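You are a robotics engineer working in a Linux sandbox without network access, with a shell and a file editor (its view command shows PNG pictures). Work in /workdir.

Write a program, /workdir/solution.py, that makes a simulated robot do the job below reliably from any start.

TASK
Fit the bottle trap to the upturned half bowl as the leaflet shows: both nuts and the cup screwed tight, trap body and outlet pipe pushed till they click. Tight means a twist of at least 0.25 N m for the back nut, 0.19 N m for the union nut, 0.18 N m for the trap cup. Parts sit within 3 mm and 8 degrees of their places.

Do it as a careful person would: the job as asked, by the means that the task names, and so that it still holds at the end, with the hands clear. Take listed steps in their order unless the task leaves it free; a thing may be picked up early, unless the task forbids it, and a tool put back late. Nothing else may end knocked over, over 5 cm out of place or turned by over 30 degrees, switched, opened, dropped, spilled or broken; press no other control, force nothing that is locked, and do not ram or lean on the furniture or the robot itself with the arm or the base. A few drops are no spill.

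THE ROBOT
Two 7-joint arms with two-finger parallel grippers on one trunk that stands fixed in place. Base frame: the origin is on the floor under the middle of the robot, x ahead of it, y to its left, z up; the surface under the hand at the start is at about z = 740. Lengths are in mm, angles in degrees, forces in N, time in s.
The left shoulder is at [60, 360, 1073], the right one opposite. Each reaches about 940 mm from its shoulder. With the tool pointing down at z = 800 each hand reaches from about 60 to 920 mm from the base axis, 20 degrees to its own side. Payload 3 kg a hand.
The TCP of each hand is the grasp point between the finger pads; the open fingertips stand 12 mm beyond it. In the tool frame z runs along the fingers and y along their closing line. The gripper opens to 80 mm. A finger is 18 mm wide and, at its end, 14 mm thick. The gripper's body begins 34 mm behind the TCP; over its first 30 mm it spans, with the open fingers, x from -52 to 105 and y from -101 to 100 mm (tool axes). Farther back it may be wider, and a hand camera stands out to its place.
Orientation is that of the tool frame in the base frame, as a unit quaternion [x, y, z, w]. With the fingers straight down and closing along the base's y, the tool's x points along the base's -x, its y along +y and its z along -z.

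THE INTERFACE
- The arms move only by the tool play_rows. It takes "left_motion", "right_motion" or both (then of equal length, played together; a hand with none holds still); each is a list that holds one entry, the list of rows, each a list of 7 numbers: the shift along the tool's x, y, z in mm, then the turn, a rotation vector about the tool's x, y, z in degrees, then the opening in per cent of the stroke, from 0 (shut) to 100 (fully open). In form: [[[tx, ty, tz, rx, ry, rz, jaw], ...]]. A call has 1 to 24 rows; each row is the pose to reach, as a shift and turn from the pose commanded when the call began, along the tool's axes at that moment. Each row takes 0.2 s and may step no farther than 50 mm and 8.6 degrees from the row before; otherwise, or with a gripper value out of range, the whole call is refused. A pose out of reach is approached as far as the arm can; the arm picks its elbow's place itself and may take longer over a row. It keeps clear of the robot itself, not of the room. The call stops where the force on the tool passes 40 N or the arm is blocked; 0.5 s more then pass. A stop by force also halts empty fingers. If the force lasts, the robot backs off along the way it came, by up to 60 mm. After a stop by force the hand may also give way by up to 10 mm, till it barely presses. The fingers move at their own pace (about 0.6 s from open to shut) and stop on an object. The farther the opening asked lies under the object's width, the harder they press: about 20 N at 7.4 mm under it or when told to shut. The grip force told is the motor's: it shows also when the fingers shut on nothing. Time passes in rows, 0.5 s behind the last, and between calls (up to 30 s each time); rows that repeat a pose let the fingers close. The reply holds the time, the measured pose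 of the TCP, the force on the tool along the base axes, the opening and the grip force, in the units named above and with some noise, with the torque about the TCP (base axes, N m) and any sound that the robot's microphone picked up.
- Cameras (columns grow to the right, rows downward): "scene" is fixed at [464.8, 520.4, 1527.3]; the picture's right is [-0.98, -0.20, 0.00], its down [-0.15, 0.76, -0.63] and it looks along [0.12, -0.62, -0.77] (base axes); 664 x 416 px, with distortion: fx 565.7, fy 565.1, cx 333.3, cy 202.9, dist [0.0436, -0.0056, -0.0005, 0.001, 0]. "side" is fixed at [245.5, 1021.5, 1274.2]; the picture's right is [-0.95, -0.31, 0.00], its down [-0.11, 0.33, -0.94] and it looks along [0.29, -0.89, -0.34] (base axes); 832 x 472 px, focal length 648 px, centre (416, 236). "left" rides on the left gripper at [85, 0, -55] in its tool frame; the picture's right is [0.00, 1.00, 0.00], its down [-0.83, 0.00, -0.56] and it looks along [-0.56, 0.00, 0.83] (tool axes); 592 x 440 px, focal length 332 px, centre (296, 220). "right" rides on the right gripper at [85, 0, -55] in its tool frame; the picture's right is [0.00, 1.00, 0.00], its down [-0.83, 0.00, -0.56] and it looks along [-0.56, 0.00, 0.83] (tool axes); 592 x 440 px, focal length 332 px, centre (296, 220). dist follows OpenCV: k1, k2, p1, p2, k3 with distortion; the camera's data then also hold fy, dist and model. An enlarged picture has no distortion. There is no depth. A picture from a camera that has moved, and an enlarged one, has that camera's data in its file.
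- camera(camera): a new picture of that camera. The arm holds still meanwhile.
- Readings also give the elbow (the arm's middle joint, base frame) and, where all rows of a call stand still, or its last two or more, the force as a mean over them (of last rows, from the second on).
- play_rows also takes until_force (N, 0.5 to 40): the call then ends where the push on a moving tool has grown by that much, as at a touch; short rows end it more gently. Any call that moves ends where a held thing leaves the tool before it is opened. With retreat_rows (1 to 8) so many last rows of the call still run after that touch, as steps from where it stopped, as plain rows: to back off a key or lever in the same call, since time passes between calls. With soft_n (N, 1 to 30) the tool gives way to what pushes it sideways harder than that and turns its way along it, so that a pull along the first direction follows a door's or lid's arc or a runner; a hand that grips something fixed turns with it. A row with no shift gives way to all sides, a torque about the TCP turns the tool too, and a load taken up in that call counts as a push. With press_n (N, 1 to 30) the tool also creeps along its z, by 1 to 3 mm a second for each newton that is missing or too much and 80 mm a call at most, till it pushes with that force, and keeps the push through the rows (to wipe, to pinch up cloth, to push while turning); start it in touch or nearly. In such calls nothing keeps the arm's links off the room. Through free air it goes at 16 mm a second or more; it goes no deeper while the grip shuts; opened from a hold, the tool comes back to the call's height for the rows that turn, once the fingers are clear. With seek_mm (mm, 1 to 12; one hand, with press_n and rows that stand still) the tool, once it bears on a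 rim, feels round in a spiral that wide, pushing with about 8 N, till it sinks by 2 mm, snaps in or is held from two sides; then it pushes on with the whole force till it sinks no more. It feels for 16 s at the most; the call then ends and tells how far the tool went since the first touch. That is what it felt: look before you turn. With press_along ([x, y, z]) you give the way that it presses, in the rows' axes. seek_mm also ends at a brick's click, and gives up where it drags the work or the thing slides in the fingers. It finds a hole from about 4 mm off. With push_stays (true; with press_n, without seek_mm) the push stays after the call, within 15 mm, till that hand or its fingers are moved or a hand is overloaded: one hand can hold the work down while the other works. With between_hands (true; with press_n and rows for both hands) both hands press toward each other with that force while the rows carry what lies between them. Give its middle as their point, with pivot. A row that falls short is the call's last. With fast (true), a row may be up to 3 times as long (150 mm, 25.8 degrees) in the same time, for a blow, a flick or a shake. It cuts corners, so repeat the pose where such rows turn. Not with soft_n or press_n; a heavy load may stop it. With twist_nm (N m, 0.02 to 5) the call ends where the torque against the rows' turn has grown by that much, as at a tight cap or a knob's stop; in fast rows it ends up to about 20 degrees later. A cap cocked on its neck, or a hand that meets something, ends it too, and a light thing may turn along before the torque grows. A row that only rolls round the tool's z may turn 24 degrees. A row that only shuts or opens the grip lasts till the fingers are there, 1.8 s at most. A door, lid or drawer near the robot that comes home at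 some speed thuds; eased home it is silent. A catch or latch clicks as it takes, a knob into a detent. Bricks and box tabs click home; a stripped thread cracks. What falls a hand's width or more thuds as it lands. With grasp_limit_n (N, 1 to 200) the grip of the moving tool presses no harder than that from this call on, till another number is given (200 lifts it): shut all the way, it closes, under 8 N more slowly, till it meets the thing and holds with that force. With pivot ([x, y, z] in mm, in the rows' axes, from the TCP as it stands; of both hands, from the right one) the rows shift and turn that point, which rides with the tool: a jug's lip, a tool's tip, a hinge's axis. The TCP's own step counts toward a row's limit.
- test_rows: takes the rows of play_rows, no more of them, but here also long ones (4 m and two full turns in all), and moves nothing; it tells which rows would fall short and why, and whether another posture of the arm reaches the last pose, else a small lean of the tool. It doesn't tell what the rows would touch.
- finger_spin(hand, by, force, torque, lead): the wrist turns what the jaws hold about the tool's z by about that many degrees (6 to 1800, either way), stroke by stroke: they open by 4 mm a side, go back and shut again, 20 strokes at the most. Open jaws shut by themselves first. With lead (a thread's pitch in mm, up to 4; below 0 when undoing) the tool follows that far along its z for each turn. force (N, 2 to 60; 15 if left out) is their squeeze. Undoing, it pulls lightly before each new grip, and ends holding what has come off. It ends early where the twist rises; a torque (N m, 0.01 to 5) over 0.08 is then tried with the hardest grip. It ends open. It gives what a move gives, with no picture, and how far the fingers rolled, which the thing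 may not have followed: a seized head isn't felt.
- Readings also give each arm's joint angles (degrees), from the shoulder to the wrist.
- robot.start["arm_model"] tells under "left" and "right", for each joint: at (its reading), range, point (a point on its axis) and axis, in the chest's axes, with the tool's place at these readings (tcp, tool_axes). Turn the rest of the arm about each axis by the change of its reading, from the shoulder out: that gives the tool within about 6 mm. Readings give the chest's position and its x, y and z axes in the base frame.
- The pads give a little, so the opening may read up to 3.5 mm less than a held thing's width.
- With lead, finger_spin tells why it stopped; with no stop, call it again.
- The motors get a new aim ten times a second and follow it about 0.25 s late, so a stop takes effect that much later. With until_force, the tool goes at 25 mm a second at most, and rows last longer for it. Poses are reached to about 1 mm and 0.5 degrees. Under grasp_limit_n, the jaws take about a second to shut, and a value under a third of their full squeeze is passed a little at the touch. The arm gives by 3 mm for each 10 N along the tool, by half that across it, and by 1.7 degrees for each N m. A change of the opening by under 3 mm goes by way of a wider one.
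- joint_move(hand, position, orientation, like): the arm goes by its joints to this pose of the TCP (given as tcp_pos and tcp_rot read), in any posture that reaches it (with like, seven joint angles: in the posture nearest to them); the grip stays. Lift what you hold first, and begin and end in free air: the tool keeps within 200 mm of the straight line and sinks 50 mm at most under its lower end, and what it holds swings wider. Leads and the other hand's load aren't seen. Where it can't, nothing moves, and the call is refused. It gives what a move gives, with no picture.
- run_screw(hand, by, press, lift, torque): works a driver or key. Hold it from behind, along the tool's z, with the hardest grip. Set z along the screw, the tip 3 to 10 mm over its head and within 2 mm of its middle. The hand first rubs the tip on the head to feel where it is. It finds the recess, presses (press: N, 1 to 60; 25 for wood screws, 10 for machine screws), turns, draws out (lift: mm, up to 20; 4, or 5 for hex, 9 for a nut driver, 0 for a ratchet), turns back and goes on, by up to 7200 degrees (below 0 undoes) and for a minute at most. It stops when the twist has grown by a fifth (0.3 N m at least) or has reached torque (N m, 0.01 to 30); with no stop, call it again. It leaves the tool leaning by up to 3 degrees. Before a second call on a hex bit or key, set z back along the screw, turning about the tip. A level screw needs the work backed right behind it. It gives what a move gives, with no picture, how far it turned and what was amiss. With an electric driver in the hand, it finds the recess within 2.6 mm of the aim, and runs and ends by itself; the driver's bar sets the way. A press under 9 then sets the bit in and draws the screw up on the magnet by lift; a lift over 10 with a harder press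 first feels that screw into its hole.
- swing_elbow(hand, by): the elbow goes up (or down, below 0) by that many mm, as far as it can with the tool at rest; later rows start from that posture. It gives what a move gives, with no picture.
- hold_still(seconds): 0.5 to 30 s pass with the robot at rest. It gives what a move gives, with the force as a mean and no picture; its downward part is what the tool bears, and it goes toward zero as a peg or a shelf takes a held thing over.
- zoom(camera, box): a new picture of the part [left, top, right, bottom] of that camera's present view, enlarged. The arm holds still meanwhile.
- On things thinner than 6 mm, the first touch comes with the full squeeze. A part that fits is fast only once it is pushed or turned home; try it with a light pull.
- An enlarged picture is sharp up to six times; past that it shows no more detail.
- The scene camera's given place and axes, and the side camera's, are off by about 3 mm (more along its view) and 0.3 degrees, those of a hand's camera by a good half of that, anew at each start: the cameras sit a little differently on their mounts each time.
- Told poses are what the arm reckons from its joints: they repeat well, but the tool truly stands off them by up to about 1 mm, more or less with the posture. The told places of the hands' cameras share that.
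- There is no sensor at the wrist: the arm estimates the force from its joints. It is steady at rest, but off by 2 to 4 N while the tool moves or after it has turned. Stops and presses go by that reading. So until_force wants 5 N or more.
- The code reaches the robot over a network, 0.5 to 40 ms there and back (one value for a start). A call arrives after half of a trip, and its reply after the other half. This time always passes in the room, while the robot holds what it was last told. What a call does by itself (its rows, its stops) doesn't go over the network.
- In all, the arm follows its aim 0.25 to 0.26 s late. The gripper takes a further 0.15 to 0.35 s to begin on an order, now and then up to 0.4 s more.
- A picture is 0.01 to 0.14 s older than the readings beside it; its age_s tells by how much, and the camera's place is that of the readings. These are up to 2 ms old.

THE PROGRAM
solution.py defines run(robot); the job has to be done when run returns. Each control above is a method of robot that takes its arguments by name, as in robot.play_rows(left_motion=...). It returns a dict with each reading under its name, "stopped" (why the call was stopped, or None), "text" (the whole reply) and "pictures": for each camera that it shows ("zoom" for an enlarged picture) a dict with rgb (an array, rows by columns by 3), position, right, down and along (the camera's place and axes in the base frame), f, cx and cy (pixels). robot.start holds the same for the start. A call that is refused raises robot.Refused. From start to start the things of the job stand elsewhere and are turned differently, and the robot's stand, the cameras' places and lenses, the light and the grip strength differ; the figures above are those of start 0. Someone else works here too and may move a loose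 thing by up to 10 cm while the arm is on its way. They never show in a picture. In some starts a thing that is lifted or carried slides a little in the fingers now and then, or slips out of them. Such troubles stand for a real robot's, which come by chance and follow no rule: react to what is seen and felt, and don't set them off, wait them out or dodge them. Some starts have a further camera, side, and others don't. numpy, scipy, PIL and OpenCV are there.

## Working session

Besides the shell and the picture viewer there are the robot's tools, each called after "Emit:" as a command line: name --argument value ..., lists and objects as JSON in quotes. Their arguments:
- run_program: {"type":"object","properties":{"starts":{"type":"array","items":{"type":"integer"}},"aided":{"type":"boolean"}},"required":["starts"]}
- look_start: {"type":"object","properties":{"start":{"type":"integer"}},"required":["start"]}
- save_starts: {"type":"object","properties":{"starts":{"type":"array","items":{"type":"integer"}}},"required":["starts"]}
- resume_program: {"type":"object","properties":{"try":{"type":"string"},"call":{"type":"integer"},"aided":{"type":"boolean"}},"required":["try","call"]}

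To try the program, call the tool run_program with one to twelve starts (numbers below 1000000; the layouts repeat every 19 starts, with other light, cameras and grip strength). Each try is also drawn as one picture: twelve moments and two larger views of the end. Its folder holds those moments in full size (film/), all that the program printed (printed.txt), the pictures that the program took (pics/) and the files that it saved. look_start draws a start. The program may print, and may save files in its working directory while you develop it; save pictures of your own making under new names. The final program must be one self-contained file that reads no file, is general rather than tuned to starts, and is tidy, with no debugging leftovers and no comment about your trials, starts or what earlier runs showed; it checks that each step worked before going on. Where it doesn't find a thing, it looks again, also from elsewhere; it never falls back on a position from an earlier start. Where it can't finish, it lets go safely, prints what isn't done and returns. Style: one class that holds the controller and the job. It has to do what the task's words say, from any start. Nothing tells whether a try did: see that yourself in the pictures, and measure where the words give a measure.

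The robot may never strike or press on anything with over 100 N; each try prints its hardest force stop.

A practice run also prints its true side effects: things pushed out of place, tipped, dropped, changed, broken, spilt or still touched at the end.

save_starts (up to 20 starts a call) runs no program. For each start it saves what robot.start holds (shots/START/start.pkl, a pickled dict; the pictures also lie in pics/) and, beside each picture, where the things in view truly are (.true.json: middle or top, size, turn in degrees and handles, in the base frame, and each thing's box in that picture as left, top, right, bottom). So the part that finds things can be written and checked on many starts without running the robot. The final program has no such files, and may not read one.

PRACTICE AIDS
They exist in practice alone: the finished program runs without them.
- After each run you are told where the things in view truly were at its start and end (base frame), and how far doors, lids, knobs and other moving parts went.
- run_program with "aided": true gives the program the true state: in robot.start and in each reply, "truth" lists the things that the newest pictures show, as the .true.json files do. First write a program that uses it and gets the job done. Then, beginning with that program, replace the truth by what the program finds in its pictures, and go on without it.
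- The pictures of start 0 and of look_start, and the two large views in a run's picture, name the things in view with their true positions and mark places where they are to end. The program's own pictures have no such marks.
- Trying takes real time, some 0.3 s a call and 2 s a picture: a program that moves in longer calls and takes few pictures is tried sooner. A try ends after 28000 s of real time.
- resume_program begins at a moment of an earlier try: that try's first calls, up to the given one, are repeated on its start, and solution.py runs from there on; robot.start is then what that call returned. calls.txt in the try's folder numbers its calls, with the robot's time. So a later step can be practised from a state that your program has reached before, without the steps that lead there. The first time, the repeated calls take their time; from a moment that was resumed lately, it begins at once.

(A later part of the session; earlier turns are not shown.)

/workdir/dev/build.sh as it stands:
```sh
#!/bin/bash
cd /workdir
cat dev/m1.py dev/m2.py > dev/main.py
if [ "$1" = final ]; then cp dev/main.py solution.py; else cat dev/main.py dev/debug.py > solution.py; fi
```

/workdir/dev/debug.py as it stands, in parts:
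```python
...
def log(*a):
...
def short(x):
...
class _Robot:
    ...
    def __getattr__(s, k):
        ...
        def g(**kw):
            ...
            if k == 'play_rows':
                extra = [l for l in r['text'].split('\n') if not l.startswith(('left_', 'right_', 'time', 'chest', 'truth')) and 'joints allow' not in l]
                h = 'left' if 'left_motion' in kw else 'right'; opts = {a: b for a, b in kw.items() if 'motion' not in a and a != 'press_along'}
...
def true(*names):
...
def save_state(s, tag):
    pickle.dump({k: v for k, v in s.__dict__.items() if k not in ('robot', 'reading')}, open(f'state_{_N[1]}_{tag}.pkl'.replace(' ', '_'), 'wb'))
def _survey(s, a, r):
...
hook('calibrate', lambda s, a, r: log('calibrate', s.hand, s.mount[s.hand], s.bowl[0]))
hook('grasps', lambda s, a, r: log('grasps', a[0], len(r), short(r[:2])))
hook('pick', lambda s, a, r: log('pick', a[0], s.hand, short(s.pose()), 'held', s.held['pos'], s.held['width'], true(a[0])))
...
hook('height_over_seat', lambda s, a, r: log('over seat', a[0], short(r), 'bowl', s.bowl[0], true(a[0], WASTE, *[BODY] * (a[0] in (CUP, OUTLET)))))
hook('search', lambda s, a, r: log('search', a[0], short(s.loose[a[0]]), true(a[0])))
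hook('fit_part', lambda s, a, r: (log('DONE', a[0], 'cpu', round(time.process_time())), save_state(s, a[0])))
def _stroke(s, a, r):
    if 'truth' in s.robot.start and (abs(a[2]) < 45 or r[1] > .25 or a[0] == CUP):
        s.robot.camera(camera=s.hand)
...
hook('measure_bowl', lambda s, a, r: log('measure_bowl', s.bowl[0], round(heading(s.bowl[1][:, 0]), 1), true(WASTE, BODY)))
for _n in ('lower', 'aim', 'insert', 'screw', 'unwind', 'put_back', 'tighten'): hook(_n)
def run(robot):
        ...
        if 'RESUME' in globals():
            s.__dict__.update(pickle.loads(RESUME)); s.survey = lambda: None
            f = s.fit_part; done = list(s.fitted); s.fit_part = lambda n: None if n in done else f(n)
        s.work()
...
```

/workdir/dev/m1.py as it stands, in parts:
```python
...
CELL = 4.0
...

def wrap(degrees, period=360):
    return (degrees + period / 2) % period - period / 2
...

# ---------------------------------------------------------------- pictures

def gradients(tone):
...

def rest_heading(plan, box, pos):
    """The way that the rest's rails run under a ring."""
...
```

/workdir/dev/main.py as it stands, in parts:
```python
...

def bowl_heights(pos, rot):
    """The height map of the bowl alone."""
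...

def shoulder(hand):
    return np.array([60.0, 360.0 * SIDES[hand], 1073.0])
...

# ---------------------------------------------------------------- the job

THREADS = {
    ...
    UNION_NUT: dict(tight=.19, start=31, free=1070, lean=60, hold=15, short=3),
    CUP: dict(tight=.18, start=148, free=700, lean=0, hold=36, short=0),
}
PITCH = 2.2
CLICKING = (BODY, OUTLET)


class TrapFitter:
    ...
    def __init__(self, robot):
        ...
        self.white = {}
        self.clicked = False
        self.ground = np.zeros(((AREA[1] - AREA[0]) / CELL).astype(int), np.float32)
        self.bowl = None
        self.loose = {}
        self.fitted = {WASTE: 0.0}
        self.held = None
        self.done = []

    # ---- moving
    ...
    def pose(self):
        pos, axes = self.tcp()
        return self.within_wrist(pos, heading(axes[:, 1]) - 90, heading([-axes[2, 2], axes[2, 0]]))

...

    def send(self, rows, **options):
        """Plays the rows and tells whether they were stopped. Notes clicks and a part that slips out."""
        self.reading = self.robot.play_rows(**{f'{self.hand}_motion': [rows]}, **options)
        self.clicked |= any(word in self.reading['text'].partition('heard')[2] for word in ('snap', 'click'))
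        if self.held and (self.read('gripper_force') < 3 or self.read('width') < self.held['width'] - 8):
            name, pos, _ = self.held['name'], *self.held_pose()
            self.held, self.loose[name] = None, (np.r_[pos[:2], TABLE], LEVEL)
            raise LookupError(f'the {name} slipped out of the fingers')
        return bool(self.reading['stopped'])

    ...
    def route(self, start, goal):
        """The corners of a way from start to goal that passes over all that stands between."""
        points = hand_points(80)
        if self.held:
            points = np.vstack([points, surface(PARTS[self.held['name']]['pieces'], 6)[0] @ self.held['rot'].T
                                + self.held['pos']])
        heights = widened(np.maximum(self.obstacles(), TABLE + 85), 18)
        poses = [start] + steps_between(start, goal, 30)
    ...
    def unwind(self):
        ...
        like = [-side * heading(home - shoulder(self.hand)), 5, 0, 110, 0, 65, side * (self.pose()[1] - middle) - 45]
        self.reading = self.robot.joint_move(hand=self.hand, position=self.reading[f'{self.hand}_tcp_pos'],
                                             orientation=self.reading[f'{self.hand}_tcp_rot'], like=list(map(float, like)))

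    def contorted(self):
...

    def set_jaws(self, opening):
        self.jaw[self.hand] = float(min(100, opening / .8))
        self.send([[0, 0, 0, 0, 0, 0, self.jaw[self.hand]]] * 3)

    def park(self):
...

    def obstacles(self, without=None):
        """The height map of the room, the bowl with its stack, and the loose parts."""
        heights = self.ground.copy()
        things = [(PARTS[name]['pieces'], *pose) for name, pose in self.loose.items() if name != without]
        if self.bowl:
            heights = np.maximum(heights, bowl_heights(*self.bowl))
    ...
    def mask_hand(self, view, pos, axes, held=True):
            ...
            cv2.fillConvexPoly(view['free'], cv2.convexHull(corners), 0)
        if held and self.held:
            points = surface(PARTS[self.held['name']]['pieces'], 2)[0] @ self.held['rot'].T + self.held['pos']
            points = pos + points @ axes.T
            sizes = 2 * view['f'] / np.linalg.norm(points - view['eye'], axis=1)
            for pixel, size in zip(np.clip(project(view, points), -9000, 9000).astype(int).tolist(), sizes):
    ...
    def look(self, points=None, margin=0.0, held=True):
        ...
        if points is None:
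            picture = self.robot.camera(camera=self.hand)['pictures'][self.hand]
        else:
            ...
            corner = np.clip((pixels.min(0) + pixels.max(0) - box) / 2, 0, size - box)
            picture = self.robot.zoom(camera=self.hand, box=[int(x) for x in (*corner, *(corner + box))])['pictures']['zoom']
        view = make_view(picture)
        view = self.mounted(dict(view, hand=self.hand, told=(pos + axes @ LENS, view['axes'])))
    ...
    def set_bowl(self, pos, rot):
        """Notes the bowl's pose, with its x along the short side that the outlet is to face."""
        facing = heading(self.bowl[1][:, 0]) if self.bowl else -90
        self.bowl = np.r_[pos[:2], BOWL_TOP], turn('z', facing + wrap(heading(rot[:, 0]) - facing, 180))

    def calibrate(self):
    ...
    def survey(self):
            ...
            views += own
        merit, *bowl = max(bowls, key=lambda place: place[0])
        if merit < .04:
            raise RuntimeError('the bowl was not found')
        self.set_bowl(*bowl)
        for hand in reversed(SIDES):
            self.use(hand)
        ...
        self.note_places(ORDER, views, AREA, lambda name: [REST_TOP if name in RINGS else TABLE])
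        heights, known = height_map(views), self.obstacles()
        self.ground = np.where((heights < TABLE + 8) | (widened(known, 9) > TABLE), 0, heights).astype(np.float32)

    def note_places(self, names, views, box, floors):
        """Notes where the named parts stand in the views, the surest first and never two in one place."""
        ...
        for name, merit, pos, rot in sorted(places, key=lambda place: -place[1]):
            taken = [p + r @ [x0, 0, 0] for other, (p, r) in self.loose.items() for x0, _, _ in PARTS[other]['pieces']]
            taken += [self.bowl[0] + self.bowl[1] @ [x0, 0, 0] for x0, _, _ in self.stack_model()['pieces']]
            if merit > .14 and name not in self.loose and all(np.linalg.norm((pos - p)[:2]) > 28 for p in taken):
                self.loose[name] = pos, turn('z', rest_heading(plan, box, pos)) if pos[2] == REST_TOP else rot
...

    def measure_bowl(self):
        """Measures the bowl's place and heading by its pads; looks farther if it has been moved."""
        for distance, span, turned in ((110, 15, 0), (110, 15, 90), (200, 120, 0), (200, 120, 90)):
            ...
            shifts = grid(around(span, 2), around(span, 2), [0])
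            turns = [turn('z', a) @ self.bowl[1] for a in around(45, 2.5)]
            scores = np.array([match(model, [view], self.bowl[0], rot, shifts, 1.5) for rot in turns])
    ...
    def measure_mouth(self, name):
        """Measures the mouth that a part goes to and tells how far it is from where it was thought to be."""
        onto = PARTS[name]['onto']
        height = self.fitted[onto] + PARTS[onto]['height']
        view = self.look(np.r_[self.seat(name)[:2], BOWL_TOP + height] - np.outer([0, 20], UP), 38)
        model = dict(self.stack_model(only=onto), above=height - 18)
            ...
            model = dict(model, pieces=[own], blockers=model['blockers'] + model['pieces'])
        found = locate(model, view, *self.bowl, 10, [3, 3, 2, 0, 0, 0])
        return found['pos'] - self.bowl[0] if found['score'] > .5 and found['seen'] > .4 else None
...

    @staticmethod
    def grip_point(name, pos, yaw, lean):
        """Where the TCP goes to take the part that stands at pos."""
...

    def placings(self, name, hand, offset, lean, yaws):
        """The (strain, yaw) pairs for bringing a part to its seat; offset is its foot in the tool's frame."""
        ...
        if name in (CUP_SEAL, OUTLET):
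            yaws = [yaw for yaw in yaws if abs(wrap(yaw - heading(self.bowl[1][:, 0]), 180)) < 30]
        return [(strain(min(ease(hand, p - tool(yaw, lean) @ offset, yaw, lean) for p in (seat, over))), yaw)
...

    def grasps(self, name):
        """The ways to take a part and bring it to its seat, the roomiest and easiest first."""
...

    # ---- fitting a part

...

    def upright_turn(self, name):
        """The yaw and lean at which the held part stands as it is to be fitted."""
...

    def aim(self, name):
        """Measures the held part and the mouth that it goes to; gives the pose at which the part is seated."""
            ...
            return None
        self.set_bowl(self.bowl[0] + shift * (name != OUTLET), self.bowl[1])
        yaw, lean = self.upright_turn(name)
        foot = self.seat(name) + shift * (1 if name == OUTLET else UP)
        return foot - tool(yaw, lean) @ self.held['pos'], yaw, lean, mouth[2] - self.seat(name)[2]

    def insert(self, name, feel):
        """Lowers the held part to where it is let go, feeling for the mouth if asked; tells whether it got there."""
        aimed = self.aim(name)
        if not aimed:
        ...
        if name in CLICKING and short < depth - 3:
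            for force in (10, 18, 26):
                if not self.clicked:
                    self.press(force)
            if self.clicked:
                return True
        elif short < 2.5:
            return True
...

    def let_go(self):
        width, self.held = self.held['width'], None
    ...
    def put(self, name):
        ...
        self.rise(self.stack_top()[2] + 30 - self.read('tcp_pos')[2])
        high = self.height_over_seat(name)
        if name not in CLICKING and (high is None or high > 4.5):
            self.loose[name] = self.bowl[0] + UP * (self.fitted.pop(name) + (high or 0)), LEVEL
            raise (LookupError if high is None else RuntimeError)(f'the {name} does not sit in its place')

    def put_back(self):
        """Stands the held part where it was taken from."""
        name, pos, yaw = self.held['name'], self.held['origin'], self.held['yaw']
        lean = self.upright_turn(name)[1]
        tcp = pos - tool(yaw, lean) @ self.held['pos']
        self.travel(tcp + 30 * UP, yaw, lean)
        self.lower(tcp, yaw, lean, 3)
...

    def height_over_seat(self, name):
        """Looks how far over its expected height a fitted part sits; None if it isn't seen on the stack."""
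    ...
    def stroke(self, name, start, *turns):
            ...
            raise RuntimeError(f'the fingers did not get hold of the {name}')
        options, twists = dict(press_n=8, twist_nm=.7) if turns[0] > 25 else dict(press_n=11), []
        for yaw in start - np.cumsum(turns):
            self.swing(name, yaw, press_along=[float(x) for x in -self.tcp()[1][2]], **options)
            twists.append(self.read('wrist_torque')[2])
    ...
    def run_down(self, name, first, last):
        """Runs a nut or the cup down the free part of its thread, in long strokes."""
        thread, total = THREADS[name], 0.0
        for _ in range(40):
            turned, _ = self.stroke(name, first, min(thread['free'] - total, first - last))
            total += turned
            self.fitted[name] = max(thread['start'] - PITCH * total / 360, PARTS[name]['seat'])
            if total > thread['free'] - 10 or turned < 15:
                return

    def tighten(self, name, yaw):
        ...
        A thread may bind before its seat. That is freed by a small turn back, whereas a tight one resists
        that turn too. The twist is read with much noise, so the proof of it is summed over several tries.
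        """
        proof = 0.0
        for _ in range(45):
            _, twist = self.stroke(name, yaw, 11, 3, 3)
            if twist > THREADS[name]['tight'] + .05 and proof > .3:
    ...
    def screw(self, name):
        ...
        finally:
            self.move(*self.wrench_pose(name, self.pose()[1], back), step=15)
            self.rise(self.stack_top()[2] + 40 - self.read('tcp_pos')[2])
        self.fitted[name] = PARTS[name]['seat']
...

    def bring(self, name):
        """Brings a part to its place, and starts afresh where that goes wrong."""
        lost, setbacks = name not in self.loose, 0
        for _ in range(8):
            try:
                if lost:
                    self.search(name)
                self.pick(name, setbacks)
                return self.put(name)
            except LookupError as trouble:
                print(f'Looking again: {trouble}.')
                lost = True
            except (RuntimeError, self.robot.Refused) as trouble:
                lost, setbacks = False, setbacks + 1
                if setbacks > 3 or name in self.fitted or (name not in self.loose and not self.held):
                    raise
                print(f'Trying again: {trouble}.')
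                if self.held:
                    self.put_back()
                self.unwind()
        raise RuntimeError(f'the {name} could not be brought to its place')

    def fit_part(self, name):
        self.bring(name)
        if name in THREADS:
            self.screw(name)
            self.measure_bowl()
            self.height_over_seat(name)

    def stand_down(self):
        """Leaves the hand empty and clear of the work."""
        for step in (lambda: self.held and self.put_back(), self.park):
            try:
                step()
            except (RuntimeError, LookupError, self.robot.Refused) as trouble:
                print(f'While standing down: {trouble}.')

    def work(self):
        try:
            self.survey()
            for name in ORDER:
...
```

```bash
cd /workdir; cat > dev/edit.py <<'E'
def sub(path, pairs):
    s = open(path).read()
    for a, b in pairs:
        assert s.count(a) == 1, (s.count(a), a)
        s = s.replace(a, b)
    open(path, 'w').write(s)
def between(path, start, end, new):
    s = open(path).read()
    assert s.count(start) == 1, (s.count(start), start)
    i = s.index(start); j = s.index(end, i + 1)
    open(path, 'w').write(s[:i] + new + s[j:])
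E
python - <<'E'
import sys; sys.path.insert(0, 'dev')
from edit import *
M = 'dev/m2.py'
sub('dev/m1.py', [
('''def rest_heading(''', '''def rest_heading('''),
('''# ---------------------------------------------------------------- pictures
''', '''def extent(name, pos, rot):
    """The heights of a part's lowest and highest points."""
    heights = pos[2] + surface(PARTS[name]['pieces'])[0] @ rot[2]
    return heights.min() + .4, heights.max() - .4


# ---------------------------------------------------------------- pictures
'''),
('''def wrap(degrees''', '''def has_fallen(rot):
    return tilt(rot) > 10


def yaw_of(rot):
    """The heading of a frame whose y is level."""
    return heading(rot[:, 1]) - 90


def wrap(degrees'''),
])
sub(M, [
('''def bowl_heights(pos, rot):''', '''def crowding(heights):
    """A function that gives the cost of having some points among these heights, by the room that is left."""
    maps = {margin: widened(heights, margin) for margin in (2, 5, 9, 13, 17, 21)}

    def cost(points):
        room = max([0] + [margin for margin, grown in maps.items() if (points[:, 2] > grown[map_cells(points)]).all()])
        return 3 * (21 - room) + 100 * (room < 9) + 300 * (room < 5) + 500 * (room < 2)
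    return cost


def bowl_heights(pos, rot):'''),
('''def shoulder(hand):''', '''def underside(lean):
    """How far the hand, its fingers aside, reaches under the TCP."""
    return -min((grid(*box) @ tool(0, lean)[2]).min() for box in HAND_BOXES)


def shoulder(hand):'''),
('''# ---------------------------------------------------------------- the job
''', '''def grip_point(name, pos, rot, yaw, lean):
    """Where the TCP goes to take a part."""
    part, axes = PARTS[name], tool(yaw, lean)
    if has_fallen(rot):
        middle = pos + rot[:, 2] * min(part['height'] - 15, part['tips'] + FINGERTIP)
        return np.r_[middle[:2], max(middle[2], extent(name, pos, rot)[0] + 17.5)]
    lowest = REST_TOP - 4 if pos[2] == REST_TOP else pos[2] + .3
    tips = max(pos[2] + part['tips'], lowest + 9 * abs(axes[2, 0]))
    touch = np.clip(pos[2] + part['height'] - tips, 0, 2 * FINGERTIP) / 2
    return np.r_[pos[:2], tips + touch] - axes[:, 2] * (FINGERTIP + touch / axes[2, 2])


def holds(name, pos, rot):
    """The (cost, turn from the part's heading, lean) of the ways in which the fingers can take it."""
    if has_fallen(rot):
        tcp = grip_point(name, pos, rot, 0, 0)
        now, then = tcp[2] - extent(name, pos, rot)[0], (tcp - pos) @ rot[:, 2]
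        ways = [(a, lean, lean + tilt(rot) * (1 if a else -1)) for a in (0, 180) for lean in range(-25, 61, 5)]
        return [(.4 * abs(lean) + .8 * abs(stood), a, lean) for a, lean, stood in ways
                if underside(lean) < now - 5 and underside(stood) < then - 5 and abs(stood) < (25 if name == BODY else 69)]
    if pos[2] == REST_TOP:
        turns = [(10 * (abs(a) != 90), a) for a in range(-180, 180, 10) if abs(wrap(a, 180)) < 35 or abs(a) == 90]
    elif name == BODY:
        turns = [(.4 * abs(wrap(a, 180)), a) for a in range(-180, 180, 5) if abs(wrap(a, 180)) <= 25]
    else:
        turns = [(0, a) for a in range(-180, 180, 10)]
    return [(cost + .8 * abs(lean), a, lean) for cost, a in turns for lean in (0, 10, 20, 30, -10, -20)]


# ---------------------------------------------------------------- the job
'''),
("free=700, lean=0", "free=880, lean=0"),
("CLICKING = (BODY, OUTLET)\n", "CLICKING = (BODY, OUTLET)\nPUSH_GAPS = {RUBBER: 49.5, FIBRE: 49.5, CUP_SEAL: 52, BODY: 41, CUP: 10, OUTLET: 20}\n"),
('''        self.loose = {}
''', '''        self.loose = {}
        self.lost = set()
        self.searched = set()
        self.spots = []
'''),
("return self.within_wrist(pos, heading(axes[:, 1]) - 90,", "return self.within_wrist(pos, yaw_of(axes),"),
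('''    def send(self, rows, **options):
        """Plays the rows and tells whether they were stopped. Notes clicks and a part that slips out."""
        self.reading = self.robot.play_rows(**{f'{self.hand}_motion': [rows]}, **options)
        self.clicked |= any(word in self.reading['text'].partition('heard')[2] for word in ('snap', 'click'))
''', '''    def hear(self, reply):
        """Notes whether the last catch that was heard took or came apart, and passes the reply on."""
        for sound in re.findall('snap|click|pop', ''.join(re.findall('heard.*', reply['text']))):
            self.clicked = sound != 'pop'
        return reply

    def lose(self, name, how):
        self.lost.add(name)
        raise LookupError(f'the {name} {how}')

    def send(self, rows, **options):
        """Plays the rows and tells whether they were stopped. Notes a part that slips out."""
        self.reading = self.hear(self.robot.play_rows(**{f'{self.hand}_motion': [rows]}, **options))
'''),
("            raise LookupError(f'the {name} slipped out of the fingers')\n", "            self.lose(name, 'slipped out of the fingers')\n"),
('''        points = hand_points(80)
        if self.held:
            points = np.vstack([points, surface(PARTS[self.held['name']]['pieces'], 6)[0] @ self.held['rot'].T
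                                + self.held['pos']])
''', '''        points = np.vstack([hand_points(80), self.held_points(6)])
'''),
('''        self.reading = self.robot.joint_move(hand=self.hand, position=self.reading[f'{self.hand}_tcp_pos'],
                                             orientation=self.reading[f'{self.hand}_tcp_rot'], like=list(map(float, like)))
''', '''        self.reading = self.hear(self.robot.joint_move(hand=self.hand, position=self.read('tcp_pos').tolist(),
                                                       orientation=self.read('tcp_rot').tolist(), like=list(map(float, like))))
'''),
('''    def set_jaws(self, opening):
        self.jaw[self.hand] = float(min(100, opening / .8))
        self.send([[0, 0, 0, 0, 0, 0, self.jaw[self.hand]]] * 3)
''', '''    def set_jaws(self, opening, **options):
        self.jaw[self.hand] = float(min(100, opening / .8))
        self.send([[0, 0, 0, 0, 0, 0, self.jaw[self.hand]]] * 3, **options)
'''),
('''    def obstacles(self, without=None):
        """The height map of the room, the bowl with its stack, and the loose parts."""
        heights = self.ground.copy()
        things = [(PARTS[name]['pieces'], *pose) for name, pose in self.loose.items() if name != without]
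''', '''    def held_points(self, spacing):
        """Points on the held part, if there is one, in the tool's frame."""
        if not self.held:
            return np.zeros((0, 3))
        return self.held['pos'] + surface(PARTS[self.held['name']]['pieces'], spacing)[0] @ self.held['rot'].T

    def obstacles(self, *without, room=True):
        """The height map of the room, the bowl with its stack, and the loose parts."""
        heights = self.ground * room
        things = [(PARTS[name]['pieces'], *pose) for name, pose in self.loose.items() if name not in without]
'''),
('''        if held and self.held:
            points = surface(PARTS[self.held['name']]['pieces'], 2)[0] @ self.held['rot'].T + self.held['pos']
            points = pos + points @ axes.T
''', '''        if held:
            points = pos + self.held_points(2) @ axes.T
'''),
("picture = self.robot.camera(camera=self.hand)['pictures'][self.hand]", "picture = self.hear(self.robot.camera(camera=self.hand))['pictures'][self.hand]"),
("            picture = self.robot.zoom(camera=self.hand, box=[int(x) for x in (*corner, *(corner + box))])['pictures']['zoom']\n",
 "            reply = self.robot.zoom(camera=self.hand, box=[int(x) for x in (*corner, *(corner + box))])\n            picture = self.hear(reply)['pictures']['zoom']\n"),
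('''        """Notes the bowl's pose, with its x along the short side that the outlet is to face."""
        facing = heading(self.bowl[1][:, 0]) if self.bowl else -90
        self.bowl = np.r_[pos[:2], BOWL_TOP], turn('z', facing + wrap(heading(rot[:, 0]) - facing, 180))
''', '''        """Notes the bowl's pose; its x points the way that the outlet is to face."""
        self.bowl = np.r_[pos[:2], BOWL_TOP], turn('z', yaw_of(rot))
'''),
('''        merit, *bowl = max(bowls, key=lambda place: place[0])
        if merit < .04:
            raise RuntimeError('the bowl was not found')
        self.set_bowl(*bowl)
''', '''        merit, pos, rot = max(bowls, key=lambda place: place[0])
        if merit < .04:
            raise RuntimeError('the bowl was not found')
        self.set_bowl(pos, turn('z', wrap(yaw_of(rot) + 90, 180) - 90))
'''),
('''        heights, known = height_map(views), self.obstacles()
        self.ground = np.where((heights < TABLE + 8) | (widened(known, 9) > TABLE), 0, heights).astype(np.float32)
''', '''        self.ground = height_map(views)
        self.ground[(self.ground < TABLE + 8) | (widened(self.obstacles(room=False), 9) > TABLE)] = 0
        places = [pos for name, (pos, _) in self.loose.items() if name not in RINGS]
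        self.spots = [(a + b) / 2 for a, b in itertools.combinations_with_replacement(places, 2)]
'''),
("turns = [turn('z', a) @ self.bowl[1] for a in around(45, 2.5)]", "turns = [turn('z', a) @ self.bowl[1] for a in np.arange(-130, 46, 2.5)]"),
('''        """Measures the bowl's place and heading by its pads; looks farther if it has been moved."""''',
 '''        """Measures the bowl by its pads, as screwing drags it round clockwise; looks farther if it has been moved."""'''),
("- np.outer([0, 20], UP), 38)", "- np.outer([0, 20], UP), span + 28)"),
("        onto = PARTS[name]['onto']\n        height =", "        onto, span = PARTS[name]['onto'], 20 if name == OUTLET else 10\n        height ="),
("found = locate(model, view, *self.bowl, 10, [3, 3, 2, 0, 0, 0])", "found = locate(model, view, *self.bowl, span, [3, 3, 2, 0, 0, 0])"),
])
between(M, '    def note_places(self', '    def measure_bowl(self', '''    def note_places(self, names, views, box, floors, places=()):
        """Notes where the named parts are in the views, the surest first and never two in one place."""
        plan = edge_plan(views, box)
        places = [*places, *((name, *place) for name in names for place in standing(name, views, plan, box, floors(name)))]
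        for name, merit, pos, rot in sorted(places, key=lambda place: -place[1]):
            taken = [p + r @ [x0, 0, 0] for p, r, x0 in self.upright_axes()]
            if merit > .14 and name not in self.loose and all(np.linalg.norm((pos - p)[:2]) > 28 for p in taken):
                self.loose[name] = pos, turn('z', rest_heading(plan, box, pos)) if pos[2] == REST_TOP else rot

    def find_again(self, name, views, box):
        """Notes where a lost part stands in the views, or lies among the lumps that are new on the table."""
        places = []
        if name in FALLEN_TILTS:
            heights = height_map(views)
            new = heights > np.maximum(widened(self.obstacles(), 6), TABLE + 8)
            lumps, count = ndimage.label(ndimage.binary_dilation(new, iterations=3))
            for lump in np.argsort(-ndimage.sum(new, lumps, np.arange(count) + 1))[:5]:
                spot = AREA[0] + CELL * (np.argwhere(new & (lumps == lump + 1)).mean(0) + .5)
                floor = BOWL_TOP if bowl_heights(*self.bowl)[map_cells(spot)] > BOWL_TOP else TABLE
                places += [(name, *place) for place in lying(name, views, np.r_[spot, floor])]
        self.note_places([name], views, box, lambda _: [TABLE, BOWL_TOP] + [REST_TOP] * (name in RINGS), places)

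    def search(self, name):
        """Looks for a part round where it last was, then over the whole table."""
        self.lost.discard(name)
        self.searched.add(name)
        last = self.loose.pop(name, None)
        if last:
            middle, views = np.r_[last[0][:2], TABLE], []
            self.use(max(SIDES, key=lambda hand: (hand == self.hand) * 100 - np.linalg.norm(middle - shoulder(hand))))
            self.jaw[self.hand] = 100.0
            inward = turn('z', heading(shoulder(self.hand) - middle))
            for offset in ((0, 70, 0), (90, 50, 0), (90, -50, 0), (0, -70, 0)):
                self.go_to_see(middle + inward @ offset, 230, -30)
                views.append(self.look())
            self.find_again(name, views, middle[:2] + [[-190, -190], [190, 190]])
        if name not in self.loose:
            views = self.take_survey()
            self.use(next(hand for hand in SIDES if hand != self.hand))
            self.find_again(name, views + self.take_survey(), AREA)
        if name not in self.loose:
            raise RuntimeError(f'the {name} was not found')
        if not last:
            self.ground[widened(self.obstacles(room=False), 9) > TABLE] = 0

    def neighbours(self, name, within):
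        """The other loose parts near this one, the rings aside."""
        return [other for other, (pos, _) in self.loose.items()
                if other not in (name, *RINGS) and np.linalg.norm(pos - self.loose[name][0]) < within]

    def check_neighbours(self, name):
        """From over a part, sees that no other has been moved to where the hand is about to go."""
        others = [other for other in self.neighbours(name, 260) if other not in self.searched]
        if not others:
            return
        view, box = self.look(), self.loose[name][0][:2] + [[-150, -150], [150, 150]]
        plan = edge_plan([view], box)
        for other in others:
            taken = widened(self.obstacles(other), 6) > TABLE
            for merit, pos, _ in standing(other, [view], plan, box, [TABLE]):
                if (merit > .14 and 6 < np.linalg.norm(pos - self.loose[other][0]) < 130
                        and taken[map_cells(pos + circle(PARTS[other]['radius'], 16))].mean() < .4):
                    self.lose(other, 'has been moved')

''')
sub(M, [('''            taken = [p + r @ [x0, 0, 0] for p, r, x0 in self.upright_axes()]
''', '''            taken = [p + r @ [x0, 0, 0] for other, (p, r) in self.loose.items() for x0, _, _ in PARTS[other]['pieces']]
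            taken += [self.bowl[0] + self.bowl[1] @ [x0, 0, 0] for x0, _, _ in self.stack_model()['pieces']]
''')])
between(M, '    @staticmethod\n    def grip_point', '    def placings(', '')
between(M, '    def grasps(self, name):', '    # ---- fitting a part', '''    def grasps(self, name, *without):
        """The ways to take a part and bring it to its seat, the roomiest and easiest first."""
        pos, rot = self.loose[name]
        heights = self.obstacles(name, *without)
        heights[heights < extent(name, pos, rot)[0] + (9 if pos[2] == REST_TOP else 4)] = 0
        crowded, points, ways = crowding(heights), hand_points(PARTS[name]['width'] + 12), []
        for cost, a, lean in holds(name, pos, rot):
            yaw = yaw_of(rot) + a
            tcp = grip_point(name, pos, rot, yaw, lean)
            cost += crowded(tcp + points @ tool(yaw, lean).T)
            ends = [yaw_of(self.bowl[1]) + a] if name == BODY else np.arange(-180, 180, 15.0)
            for hand in SIDES:
                effort = strain(min(ease(hand, tcp + UP * up, yaw, lean) for up in (0, 110)))
                if effort < 1000 and not has_fallen(rot):
                    effort += min(self.placings(name, hand, tool(yaw, lean).T @ (pos - tcp), lean, ends))[0]
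                effort += 8 * (hand != self.hand) + .02 * abs(wrap(yaw - middle_yaw(hand, tcp)))
                ways.append((cost + effort, hand, yaw, lean))
        return sorted(way for way in ways if way[0] < 1000)

    def pick(self, name, attempt=0):
        """Takes a part; each new attempt passes over more of the grasps that were thought best."""
        part, ways = PARTS[name], self.grasps(name)
        pos, rot = self.loose[name]
        top = extent(name, pos, rot)[1]
        for _, hand, yaw, lean in ways[min(2 * attempt, len(ways) // 2):][:8]:
            self.use(hand)
            tcp = grip_point(name, pos, rot, yaw, lean)
            over = np.r_[tcp[:2], max(top + 50, TABLE + 115)]
            if self.reaches((over, yaw, lean), (tcp, yaw, lean)):
                break
        else:
            raise RuntimeError(f'no hand can get at the {name}')
        self.jaw[hand] = min(100.0, (part['width'] + 12) / .8)
        self.travel(over, yaw, lean)
        view = self.look(middles(name, pos, rot), part['radius'] + 10)
        found = locate(model_of(name), view, pos, rot, 6, [3, 3, 1, 0, 0, 4 * (name == BODY or has_fallen(rot))])
        if found['score'] * likeness(name, colour_of(name, [view], found['pos'], found['rot'])) < .35:
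            self.lose(name, 'is no longer where it was')
        yaw += wrap(yaw_of(found['rot']) - yaw_of(rot))
        pos, rot = self.loose[name] = np.r_[found['pos'][:2], pos[2]], found['rot']
        self.check_neighbours(name)
        tcp = grip_point(name, pos, rot, yaw, lean)
        self.arrive(np.r_[tcp[:2], top + FINGERTIP + 6], yaw, lean, .4)
        if self.lower(tcp, yaw, lean) > 3:
            self.rise(60)
            self.lose(name, 'could not be reached, as the fingers met something')
        self.set_jaws(0)
        if abs(self.read('width') + 1 - part['width']) > 4:
            self.set_jaws(part['width'] + 12)
            self.rise(60)
            self.lose(name, 'did not come between the fingers')
        tcp, axes = self.tcp()
        del self.loose[name]
        self.held = dict(name=name, pos=axes.T @ (pos - tcp) * [1, 0, 1], rot=axes.T @ rot, width=self.read('width'),
                         origin=None if has_fallen(rot) else (pos, yaw))
        self.rise(30)

    def free_spot(self):
        """The roomiest place on the table at which the held part can be stood, and the hand's yaw there."""
        lean, crowded, ways = self.upright_lean(), crowding(self.obstacles()), []
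        points = np.vstack([hand_points(round(self.held['width']) + 12), self.held_points(4)])
        for spot, yaw in itertools.product(self.spots, range(-180, 180, 15)):
            tcp = spot - tool(yaw, lean) @ self.held['pos']
            effort = strain(min(ease(self.hand, tcp + UP * up, yaw, lean) for up in (0, 110)))
            if effort < 1000:
                apart = min([110] + [np.linalg.norm(spot - pos) for pos, _ in self.loose.values()])
                effort += crowded(tcp + points @ tool(yaw, lean).T) - apart / 2 + np.linalg.norm(tcp - self.pose()[0]) / 20
                ways.append((effort + .05 * abs(wrap(yaw - middle_yaw(self.hand, tcp))), spot, tcp, yaw))
        for effort, spot, tcp, yaw in sorted(ways, key=lambda way: way[0])[:12]:
            if effort < 800 and self.reaches((tcp + 110 * UP, yaw, lean), (tcp, yaw, lean)):
                return spot, yaw
        raise RuntimeError(f'there is no room to stand the {self.held["name"]}')

    def set_down(self, elsewhere=False):
        """Stands the held part where it was taken from or, if asked or if it was lying there, on a free spot."""
        pos, yaw = self.free_spot() if elsewhere or not self.held['origin'] else self.held['origin']
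        self.travel(pos - tool(yaw, self.upright_lean()) @ self.held['pos'] + 40 * UP, yaw, self.upright_lean())
        self.measure_held()
        lean = self.upright_lean()
        tcp = pos - tool(yaw, lean) @ self.held['pos']
        self.arrive(tcp + 15 * UP, yaw, lean)
        self.lower(tcp - UP, yaw, lean, 3)
        self.loose[self.held['name']] = pos, turn('z', yaw_of(self.held_pose()[1]))
        self.let_go()
        self.rise(80)

    def prepare(self, name):
        """Moves a neighbour aside that leaves the hand no room at a part, and stands the part up if it has fallen."""
        def cost(*without):
            return min([1000] + [way[0] for way in self.grasps(name, *without)])

        if cost() > 800:
            other = min(self.neighbours(name, 190), key=cost, default=None)
            if other and cost(other) < 800:
                self.pick(other)
                self.set_down(elsewhere=True)
        if has_fallen(self.loose[name][1]):
            self.pick(name)
            self.set_down()

''')
between(M, '    def upright_turn(self, name):', '    def aim(self', '''    def upright_lean(self):
        axis = self.held['rot'][:, 2]
        return heading([-axis[2], axis[0]])

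    def upright_turn(self, name):
        """The yaw and lean at which the held part stands as it is to be fitted."""
        yaw, lean = self.pose()[1], self.upright_lean()
        if name == BODY:
            return yaw_of(self.bowl[1]) - yaw_of(tool(0, lean) @ self.held['rot']), lean
        ways = self.placings(name, self.hand, self.held['pos'], lean, yaw + around(180, 10))
        return min(ways, key=lambda way: way[0] + .05 * abs(self.within_wrist(self.seat(name), way[1], 0)[1] - yaw))[1], lean

''')
sub(M, [
("abs(wrap(yaw - heading(self.bowl[1][:, 0]), 180)) < 30]", "abs(wrap(yaw - yaw_of(self.bowl[1]), 180)) < 30]"),
('''        self.set_bowl(self.bowl[0] + shift * (name != OUTLET), self.bowl[1])
        yaw, lean = self.upright_turn(name)
        foot = self.seat(name) + shift * (1 if name == OUTLET else UP)
''', '''        foot = self.seat(name) + shift
        if name == OUTLET:
            self.set_bowl(self.bowl[0], turn('z', heading(foot - self.bowl[0])))
        self.set_bowl(self.bowl[0] + foot - self.seat(name), self.bowl[1])
        yaw, lean = self.upright_turn(name)
'''),
("        self.clicked = False\n        short =", "        self.clicked &= name not in CLICKING\n        short ="),
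('''            for force in (10, 18, 26):
                if not self.clicked:
                    self.press(force)
            if self.clicked:
                return True
''', '''            if self.click_home():
                return True
'''),
('''    def let_go(self):''', '''    def click_home(self):
        """Presses harder and harder until a catch has taken, and tells whether it has."""
        for force in (10, 16, 24):
            if not self.clicked:
                self.press(force)
        return self.clicked

    def push_home(self, name, turned=0.0):
        """Presses on a fitted part with the fingertips, turned from their present yaw by about that much."""
        top = np.r_[self.seat(name)[:2], BOWL_TOP + self.fitted[name] + PARTS[name]['height']]
        ways = self.placings(name, self.hand, np.array([0, 0, FINGERTIP]), 0, around(180, 10))
        yaw = min(ways, key=lambda way: way[0] + .1 * abs(wrap(way[1] - self.pose()[1] - turned, 180)))[1]
        over = np.r_[top[:2], self.stack_top()[2] + FINGERTIP + 5]
        self.jaw[self.hand] = PUSH_GAPS[name] / .8
        self.travel(over + 15 * UP, yaw, 0)
        self.arrive(over, yaw, 0, .3)
        self.lower(top + FINGERTIP * UP, yaw, 0, 2.5)
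        if name in RINGS:
            self.press(10)
        else:
            self.click_home()
        self.rise(over[2] + 15 - self.read('tcp_pos')[2])

    def let_go(self):'''),
('''        high = self.height_over_seat(name)
        if name not in CLICKING and (high is None or high > 4.5):
            self.loose[name] = self.bowl[0] + UP * (self.fitted.pop(name) + (high or 0)), LEVEL
            raise (LookupError if high is None else RuntimeError)(f'the {name} does not sit in its place')
''', '''        high = self.height_over_seat(name)
        for turned in (0, 90) if name in RINGS else ():
            if high is None or high > 2:
                self.push_home(name, turned)
                high = self.height_over_seat(name)
        if name not in CLICKING and (high is None or high > 4.5):
            self.loose[name] = self.bowl[0] + UP * (self.fitted.pop(name) + (high or 0)), LEVEL
            if high is None:
                self.lose(name, 'is not in its place')
            raise RuntimeError(f'the {name} does not sit down in its place')
'''),
('''        options, twists = dict(press_n=8, twist_nm=.7) if turns[0] > 25 else dict(press_n=11), []
        for yaw in start - np.cumsum(turns):
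''', '''        options, twists = dict(press_n=8, twist_nm=.7) if sum(turns) > 25 else dict(press_n=11), []
        for yaw in start - np.cumsum(turns):
            if name == CUP:
                self.click_home()
'''),
('''        """Runs a nut or the cup down the free part of its thread, in long strokes."""
        thread, total = THREADS[name], 0.0
        for _ in range(40):
            turned, _ = self.stroke(name, first, min(thread['free'] - total, first - last))
''', '''        """Runs a nut or the cup down the free part of its thread, in long strokes.

        The cup may pull the body off its catch, and the body then turns along: its strokes pause to see to that.
        """
        thread, total = THREADS[name], 0.0
        for _ in range(40):
            count = 3 if name == CUP else 1
            turned, _ = self.stroke(name, first, *[min(thread['free'] - total, first - last) / count] * count)
'''),
('''        proof = 0.0
        for _ in range(45):''', '''        proof = 0.0
        self.set_jaws(PARTS[name]['width'] + 11, grasp_limit_n=25)
        for _ in range(70):'''),
('''        that turn too. The twist is read with much noise, so the proof of it is summed over several tries.
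''', '''        that turn too. The twist is read with much noise, so the proof of it is summed over several tries.
        The grip is limited, so that the fingers slip before the bowl is dragged round.
'''),
('''self.pose()[1], back), step=15)
            self.rise(''', '''self.pose()[1], back), step=15, grasp_limit_n=200)
            self.rise('''),
])
between(M, '    def put_back(self):', '    def height_over_seat(', '')
between(M, '    def bring(self, name):', '    def work(self', '''    def bring(self, name):
        """Brings a part to its place, and starts afresh where that goes wrong."""
        setbacks, self.searched = 0, set()
        for _ in range(10):
            try:
                for lost in sorted(self.lost | ({name} - set(self.loose))):
                    self.search(lost)
                self.prepare(name)
                self.pick(name, setbacks)
                return self.put(name)
            except LookupError as trouble:
                print(f'Looking again: {trouble}.')
            except (RuntimeError, self.robot.Refused) as trouble:
                setbacks += 1
                if setbacks > 3 or name in self.fitted or (name not in self.loose and not self.held):
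                    raise
                print(f'Trying again: {trouble}.')
                if self.held:
                    self.set_down()
                self.unwind()
        raise RuntimeError(f'the {name} could not be brought to its place')

    def fit_part(self, name):
        self.bring(name)
        if name in THREADS:
            self.screw(name)
            self.measure_bowl()
            self.height_over_seat(name)
        if BODY in self.fitted and not self.clicked:
            self.push_home(next(top for top in (OUTLET, CUP, BODY) if top in self.fitted))
            if not self.clicked:
                raise RuntimeError('a catch has come apart and did not take again')

    def stand_down(self):
        """Leaves the hand empty and clear of the work."""
        for step in (lambda: self.held and self.set_down(), self.park):
            try:
                step()
            except (RuntimeError, LookupError, self.robot.Refused) as trouble:
                print(f'While standing down: {trouble}.')

''')
sub('dev/debug.py', [
("'put_back', 'tighten'", "'set_down', 'tighten', 'push_home', 'free_spot'"),
("s.survey = lambda: None\n", "s.survey = lambda: None; s.clicked = BODY in s.fitted\n            if not s.spots:\n                P = [p for n, (p, _) in s.loose.items() if n not in RINGS]; s.spots = [(a + b) / 2 for a, b in itertools.combinations_with_replacement(P, 2)]\n"),
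("hook('grasps', lambda s, a, r: log('grasps', a[0], len(r), short(r[:2])))", "hook('grasps', lambda s, a, r: log('grasps', *a, len(r), short(r[:2])))"),
("hook('search', lambda s, a, r: log('search', a[0], short(s.loose[a[0]]), true(a[0])))", """hook('search', lambda s, a, r: log('search', a[0], short(s.loose[a[0]]), 'tilt', round(tilt(s.loose[a[0]][1])), 'yaw', round(yaw_of(s.loose[a[0]][1])), true(a[0])))
def _pack(v): return {k: v[k] for k in ('rgb', 'eye', 'axes', 'f', 'centre', 'white', 'hand')} | dict(free=v['free'] > .99)
def _state(s): return {k: v for k, v in s.__dict__.items() if k not in ('robot', 'reading') and not callable(v)}
_standing = standing
def standing(name, views, *a, **k):
    r = _standing(name, views, *a, **k); who = sys._getframe(1).f_code.co_name
    if who == 'check_neighbours':
        s = _S['s']; log('  nb', name, [(round(float(m), 2), round(float(np.linalg.norm(p - s.loose[name][0])))) for m, p, _ in r if m > .05])
        pickle.dump(dict(views=[_pack(views[0])], state=_state(s), box=a[1]), open(f'nb_{_N[1]}.pkl', 'wb'))
    elif 'lost' in _S: log('  standing', name, [(round(float(m), 2), p.round()) for m, p, _ in r[:3]])
    return r
_lying = lying
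def lying(name, views, spot):
    r = _lying(name, views, spot); log('  lying', name, spot, [(round(float(m), 2), p.round(), round(yaw_of(R))) for m, p, R in r[:2]]); return r
_fa = TrapFitter.find_again
def _find_again(s, name, views, box):
    _S['lost'] = 1; pickle.dump(dict(views=[_pack(v) for v in views], state=_state(s), box=box, name=name), open(f'search_{_N[1]}.pkl', 'wb'))
    return _fa(s, name, views, box)
TrapFitter.find_again = _find_again"""),
("pickle.dump({k: v for k, v in s.__dict__.items() if k not in ('robot', 'reading')}, open(f'state_", "pickle.dump(_state(s), open(f'state_"),
("    if 'truth' in s.robot.start and (abs(a[2]) < 45 or r[1] > .25 or a[0] == CUP):", "    if 'truth' in s.robot.start and 'STROKE_PICS' in globals():"),
("and 'joints allow' not in l]", "and 'joints allow' not in l and 'stops so far' not in l]"),
])
E
dev/build.sh; python -c "import sys; sys.path.insert(0,'dev'); import main"; python -m pyflakes dev/main.py 2>/dev/null; awk 'length>125{print FILENAME": "FNR": "length}' dev/m1.py dev/m2.py
```

```text
dev/m2.py: 267: 127
```

```bash
cd /workdir; ls runs/044_start59/pics/*.png | tail -26 | head -7; cat runs/044_start59/pics/816_right.json; echo; ls runs/027_start0/state* ; ls runs/027_start0/pics/*.png | tail -32 | tr '\n' ' '; tail -n 12 runs/027_start0/log.txt | cut -c1-200
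```

```text
runs/044_start59/pics/810_zoom.png
runs/044_start59/pics/813_zoom.png
runs/044_start59/pics/816_right.png
runs/044_start59/pics/818_right.png
runs/044_start59/pics/820_right.png
runs/044_start59/pics/822_right.png
runs/044_start59/pics/825_right.png
{"position": [733.3, -217.2, 1025.1], "right": [-0.0066, -1.0, -0.0023], "down": [-0.8256, 0.0041, 0.5643], "along": [-0.5643, 0.0057, -0.8256], "f": 332.3, "cx": 296.0, "cy": 220.0, "age_s": 0.118}
runs/027_start0/state_118_fibre_washer.pkl
runs/027_start0/state_460_back_nut.pkl
runs/027_start0/state_484_flanged_seal.pkl
runs/027_start0/state_69_survey.pkl
runs/027_start0/state_94_rubber_washer.pkl
runs/027_start0/pics/492_left.png runs/027_start0/pics/501_left.png runs/027_start0/pics/507_zoom.png runs/027_start0/pics/510_zoom.png runs/027_start0/pics/519_zoom.png runs/027_start0/pics/520_zoom.png runs/027_start0/pics/531_zoom.png runs/027_start0/pics/538_zoom.png runs/027_start0/pics/548_right.png runs/027_start0/pics/550_right.png runs/027_start0/pics/552_right.png runs/027_start0/pics/554_right.png runs/027_start0/pics/557_right.png runs/027_start0/pics/559_right.png runs/027_start0/pics/561_right.png runs/027_start0/pics/563_right.png runs/027_start0/pics/566_right.png runs/027_start0/pics/568_right.png runs/027_start0/pics/570_right.png runs/027_start0/pics/572_right.png runs/027_start0/pics/574_right.png runs/027_start0/pics/576_right.png runs/027_start0/pics/579_left.png runs/027_start0/pics/581_left.png runs/027_start0/pics/583_left.png runs/027_start0/pics/585_left.png runs/027_start0/pics/587_left.png runs/027_start0/pics/589_left.png runs/027_start0/pics/591_left.png runs/027_start0/pics/593_left.png runs/027_start0/pics/595_left.png runs/027_start0/pics/597_left.png [533 809.4]     call {} [579.2, 50.2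, 999.8] F [-0.8, -0.1, 1.4] T -0.03 w 79.5 g 0.1 q7 33.7  ["left joints allow a turn about the tool's z of: [270.0, -90.0]"]
[535 811.2]     call {} [680.2, 50.4, 999.8] F [0.5, -0.2, 1.1] T 0.13 w 79.5 g 0.0 q7 31.7  ["left joints allow a turn about the tool's z of: [260.0, -90.0]"]
[537 813.0]     call {} [764.9, 49.4, 1028.4] F [0.2, 0.5, 2.6] T 0.05 w 79.5 g 0.0 q7 31.7  ["left joints allow a turn about the tool's z of: [250.0, -90.0]"]
[539 814.6]     call {} [765.5, 230.4, 1028.1] F [0.5, -1.1, 1.4] T 0.04 w 79.5 g 0.0 q7 18.3  ["left joints allow a turn about the tool's z of: [240.0, -110.0]"]
[541 817.0]     call {} [679.7, 229.9, 999.8] F [1.3, -0.3, 1.4] T 0.21 w 79.5 g 0.1 q7 16.8  ["left joints allow a turn about the tool's z of: [250.0, -110.0]"]
[543 818.8]     call {} [580.0, 231.1, 999.5] F [0.6, -0.6, 1.6] T 0.1 w 79.5 g 0.1 q7 15.3  ["left joints allow a turn about the tool's z of: [260.0, -100.0]"]
[545 820.6]     call {} [479.9, 229.5, 1000.2] F [0.6, -0.3, 1.0] T -0.04 w 79.5 g 0.2 q7 11.2  ["left joints allow a turn about the tool's z of: [220.0, -110.0]"]
[547 822.4]     call {} [380.4, 231.0, 999.5] F [1.3, 0.3, 0.9] T 0.02 w 79.5 g 0.2 q7 7.2  ["left joints allow a turn about the tool's z of: [230.0, -150.0]"]
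[548 824.2] !! search (tailpiece) RuntimeError('the tailpiece was not found')
[548 824.2] !! fit_part (tailpiece) RuntimeError('the tailpiece was not found')
[549 824.2]     call {} [330.5, 519.8, 1100.2] F [0.6, -0.5, 2.2] T 0.05 w 79.5 g 0.0 q7 -27.7  ["left joints allow a turn about the tool's z of: [240.0, -210.0]"]
[549 831.0] END ['rubber washer', 'fibre washer', 'back nut', 'flanged seal']
```

```bash
cd /workdir; cat > dev/t_fall.py <<'E'
import sys, json, glob, pickle, time, numpy as np
sys.path.insert(0,'/workdir/dev')
import main
from main import *
from refit import draw
from PIL import Image
def fitter(run, tag):
    class R: start={}
    s=TrapFitter(R()); s.__dict__.update(pickle.load(open(glob.glob(f'/workdir/runs/{run}/state_*{tag}*.pkl')[-1],'rb')))
    s.reading={f'{h}_width':80 for h in SIDES}
    return s
def pic(s, f):
    j=json.load(open(f[:-3]+'json')); hand='left' if 'left' in f else 'right'
    v=make_view(dict(j, rgb=np.array(Image.open(f).convert('RGB'))))
    cam=np.array([[0,1,0],[-.829,0,-.559],[-.559,0,.829]]).T
    axes=v['axes']@cam.T; pos=v['eye']-axes@LENS
    v=s.mounted(dict(v,hand=hand,told=(v['eye'],v['axes'])))
    return s.mask_hand(v,pos,axes)
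_l=main.lying
def lying(name,views,spot):
    r=_l(name,views,spot); print('  lying',spot,[(round(float(m),2),p.round(),round(yaw_of(R))) for m,p,R in r[:3]]); return r
main.lying=lying
_s=main.standing
def standing(name,*a,**k):
    r=_s(name,*a,**k); print('  standing',[(round(float(m),2),p.round()) for m,p,R in r[:3]]); return r
main.standing=standing
if __name__=='__main__':
    ims=[]
    for run,tag,name,nums in (('044_start59','union',BODY,range(816,823)),('027_start0','seal',TAILPIECE,range(548,555)),('027_start0','seal',TAILPIECE,range(556,600))):
        s=fitter(run,tag); mid=s.loose.pop(name)[0]
        if nums[0]==548: mid=np.array([700,0,740.])
        views=[pic(s,f) for f in sorted(glob.glob(f'/workdir/runs/{run}/pics/*t.png')) if int(f.split('/')[-1].split('_')[0]) in nums]
        t=time.time(); s.find_again(name,views,mid[:2]+[[-190,-190],[190,190]] if len(views)<9 else AREA); print(name,len(views),round(time.time()-t),'s',s.loose.get(name,[None])[0])
        if name in s.loose:
            p,R=s.loose[name]; v=nearest_showing(views,p+circle(30,12))[0]; ims.append(draw(model_of(name),v,dict(pos=p,rot=R)))
            print(holds(name,p,R)); print([(round(w[0]),*w[1:]) for w in s.grasps(name)[:6]])
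    out=Image.new('RGB',(592*len(ims),440))
    for i,im in enumerate(ims): out.paste(im,(592*i,0))
    out.save('/workdir/dev/v.png')
E
python dev/t_fall.py 2>&1 | sed 's/np.float64//g; s/array//g' | cut -c1-420
```

```text
  lying [ 451.67 -382.83  740.  ] [(0.01, ([ 414., -354.,  753.]), -7), (0.01, ([ 415., -350.,  753.]), -11), (0.01, ([ 415., -360.,  753.]), 0)]
  lying [ 508.22 -279.78  740.  ] [(0.01, ([ 553., -277.,  753.]), -155), (0.01, ([ 553., -278.,  753.]), -158), (0.01, ([ 553., -275.,  753.]), -154)]
  lying [ 633.  -180.5  740. ] [(0.01, ([ 646., -117.,  753.]), -71), (0.01, ([ 643., -118.,  754.]), -65), (0.01, ([ 633., -124.,  753.]), -60)]
  lying [550.   -47.33 740.  ] [(0.0, ([531.,  -9., 753.]), -17), (0.0, ([541.,   8., 753.]), -48), (0.0, ([531., -11., 753.]), -13)]
  lying [514. -34. 740.] [(0.0, ([482., -14., 753.]), -28), (0.0, ([482., -18., 753.]), -25), (0.0, ([481., -30., 753.]), -19)]
  standing [(0.1, ([ 681., -196.,  740.])), (0.09, ([ 686., -197.,  740.])), (0.03, ([613., -36., 810.]))]
trap body 4 44 s None
  lying [ 669.96 -155.71  740.  ] [(0.01, ([ 702., -159.,  762.]), -228), (0.01, ([ 644., -166.,  763.]), 73), (0.01, ([ 648., -168.,  763.]), 80)]
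  lying [554.65   8.12 740.  ] [(0.01, ([533.,  16., 762.]), -107), (0.01, ([530.,  18., 762.]), -100), (0.01, ([543.,  11., 762.]), 85)]
  lying [773.62  -7.52 740.  ] [(0.16, ([787., -22., 762.]), -259), (0.13, ([787., -22., 762.]), -260), (0.07, ([775.,  41., 762.]), -79)]
  lying [633.5  102.67 740.  ] [(0.01, ([675., 129., 762.]), -190), (0.01, ([614., 131., 762.]), -5), (0.01, ([673., 125., 762.]), -188)]
  lying [729.11 -64.   740.  ] [(0.01, ([727., -74., 763.]), -196), (0.01, ([725., -82., 763.]), -204), (0.01, ([727., -73., 762.]), -196)]
  standing [(0.02, ([831.,  20., 740.])), (0.02, ([625., -77., 810.])), (0.02, ([812.,  62., 740.]))]
tailpiece 4 14 s [786.52 -21.79 762.02]
[((52.64000089325488), 0, 55), ((64.64000089325488), 180, -25)]
[]
  lying [774.28  -8.8  740.  ] [(0.17, ([785., -24., 763.]), -260), (0.16, ([784., -24., 763.]), -262), (0.1, ([788., -23., 763.]), -257)]
  lying [664.3   95.52 740.  ] [(0.01, ([694.,  97., 762.]), -270), (0.01, ([697.,  98., 763.]), -263), (0.01, ([689.,  98., 762.]), 85)]
  lying [ 655.99 -158.    740.  ] [(0.02, ([ 626., -160.,  762.]), 68), (0.02, ([ 619., -160.,  762.]), 77), (0.02, ([ 621., -158.,  762.]), 82)]
  lying [536.38  10.25 740.  ] [(0.02, ([553.,   8., 762.]), -103), (0.02, ([507.,  -1., 762.]), -16), (0.02, ([545.,   9., 762.]), -96)]
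  lying [ 797.86 -228.36  740.  ] [(0.03, ([ 838., -241.,  763.]), -198), (0.02, ([ 835., -215.,  762.]), -146), (0.03, ([ 839., -238.,  763.]), -192)]
  standing [(0.11, ([ 423., -308.,  740.])), (0.08, ([ 458., -400.,  740.])), (0.08, ([ 894., -154.,  740.]))]
tailpiece 20 36 s [784.63 -23.6  763.18]
[((52.63999988671483), 0, 55), ((64.63999988671483), 180, -25)]
[]
```

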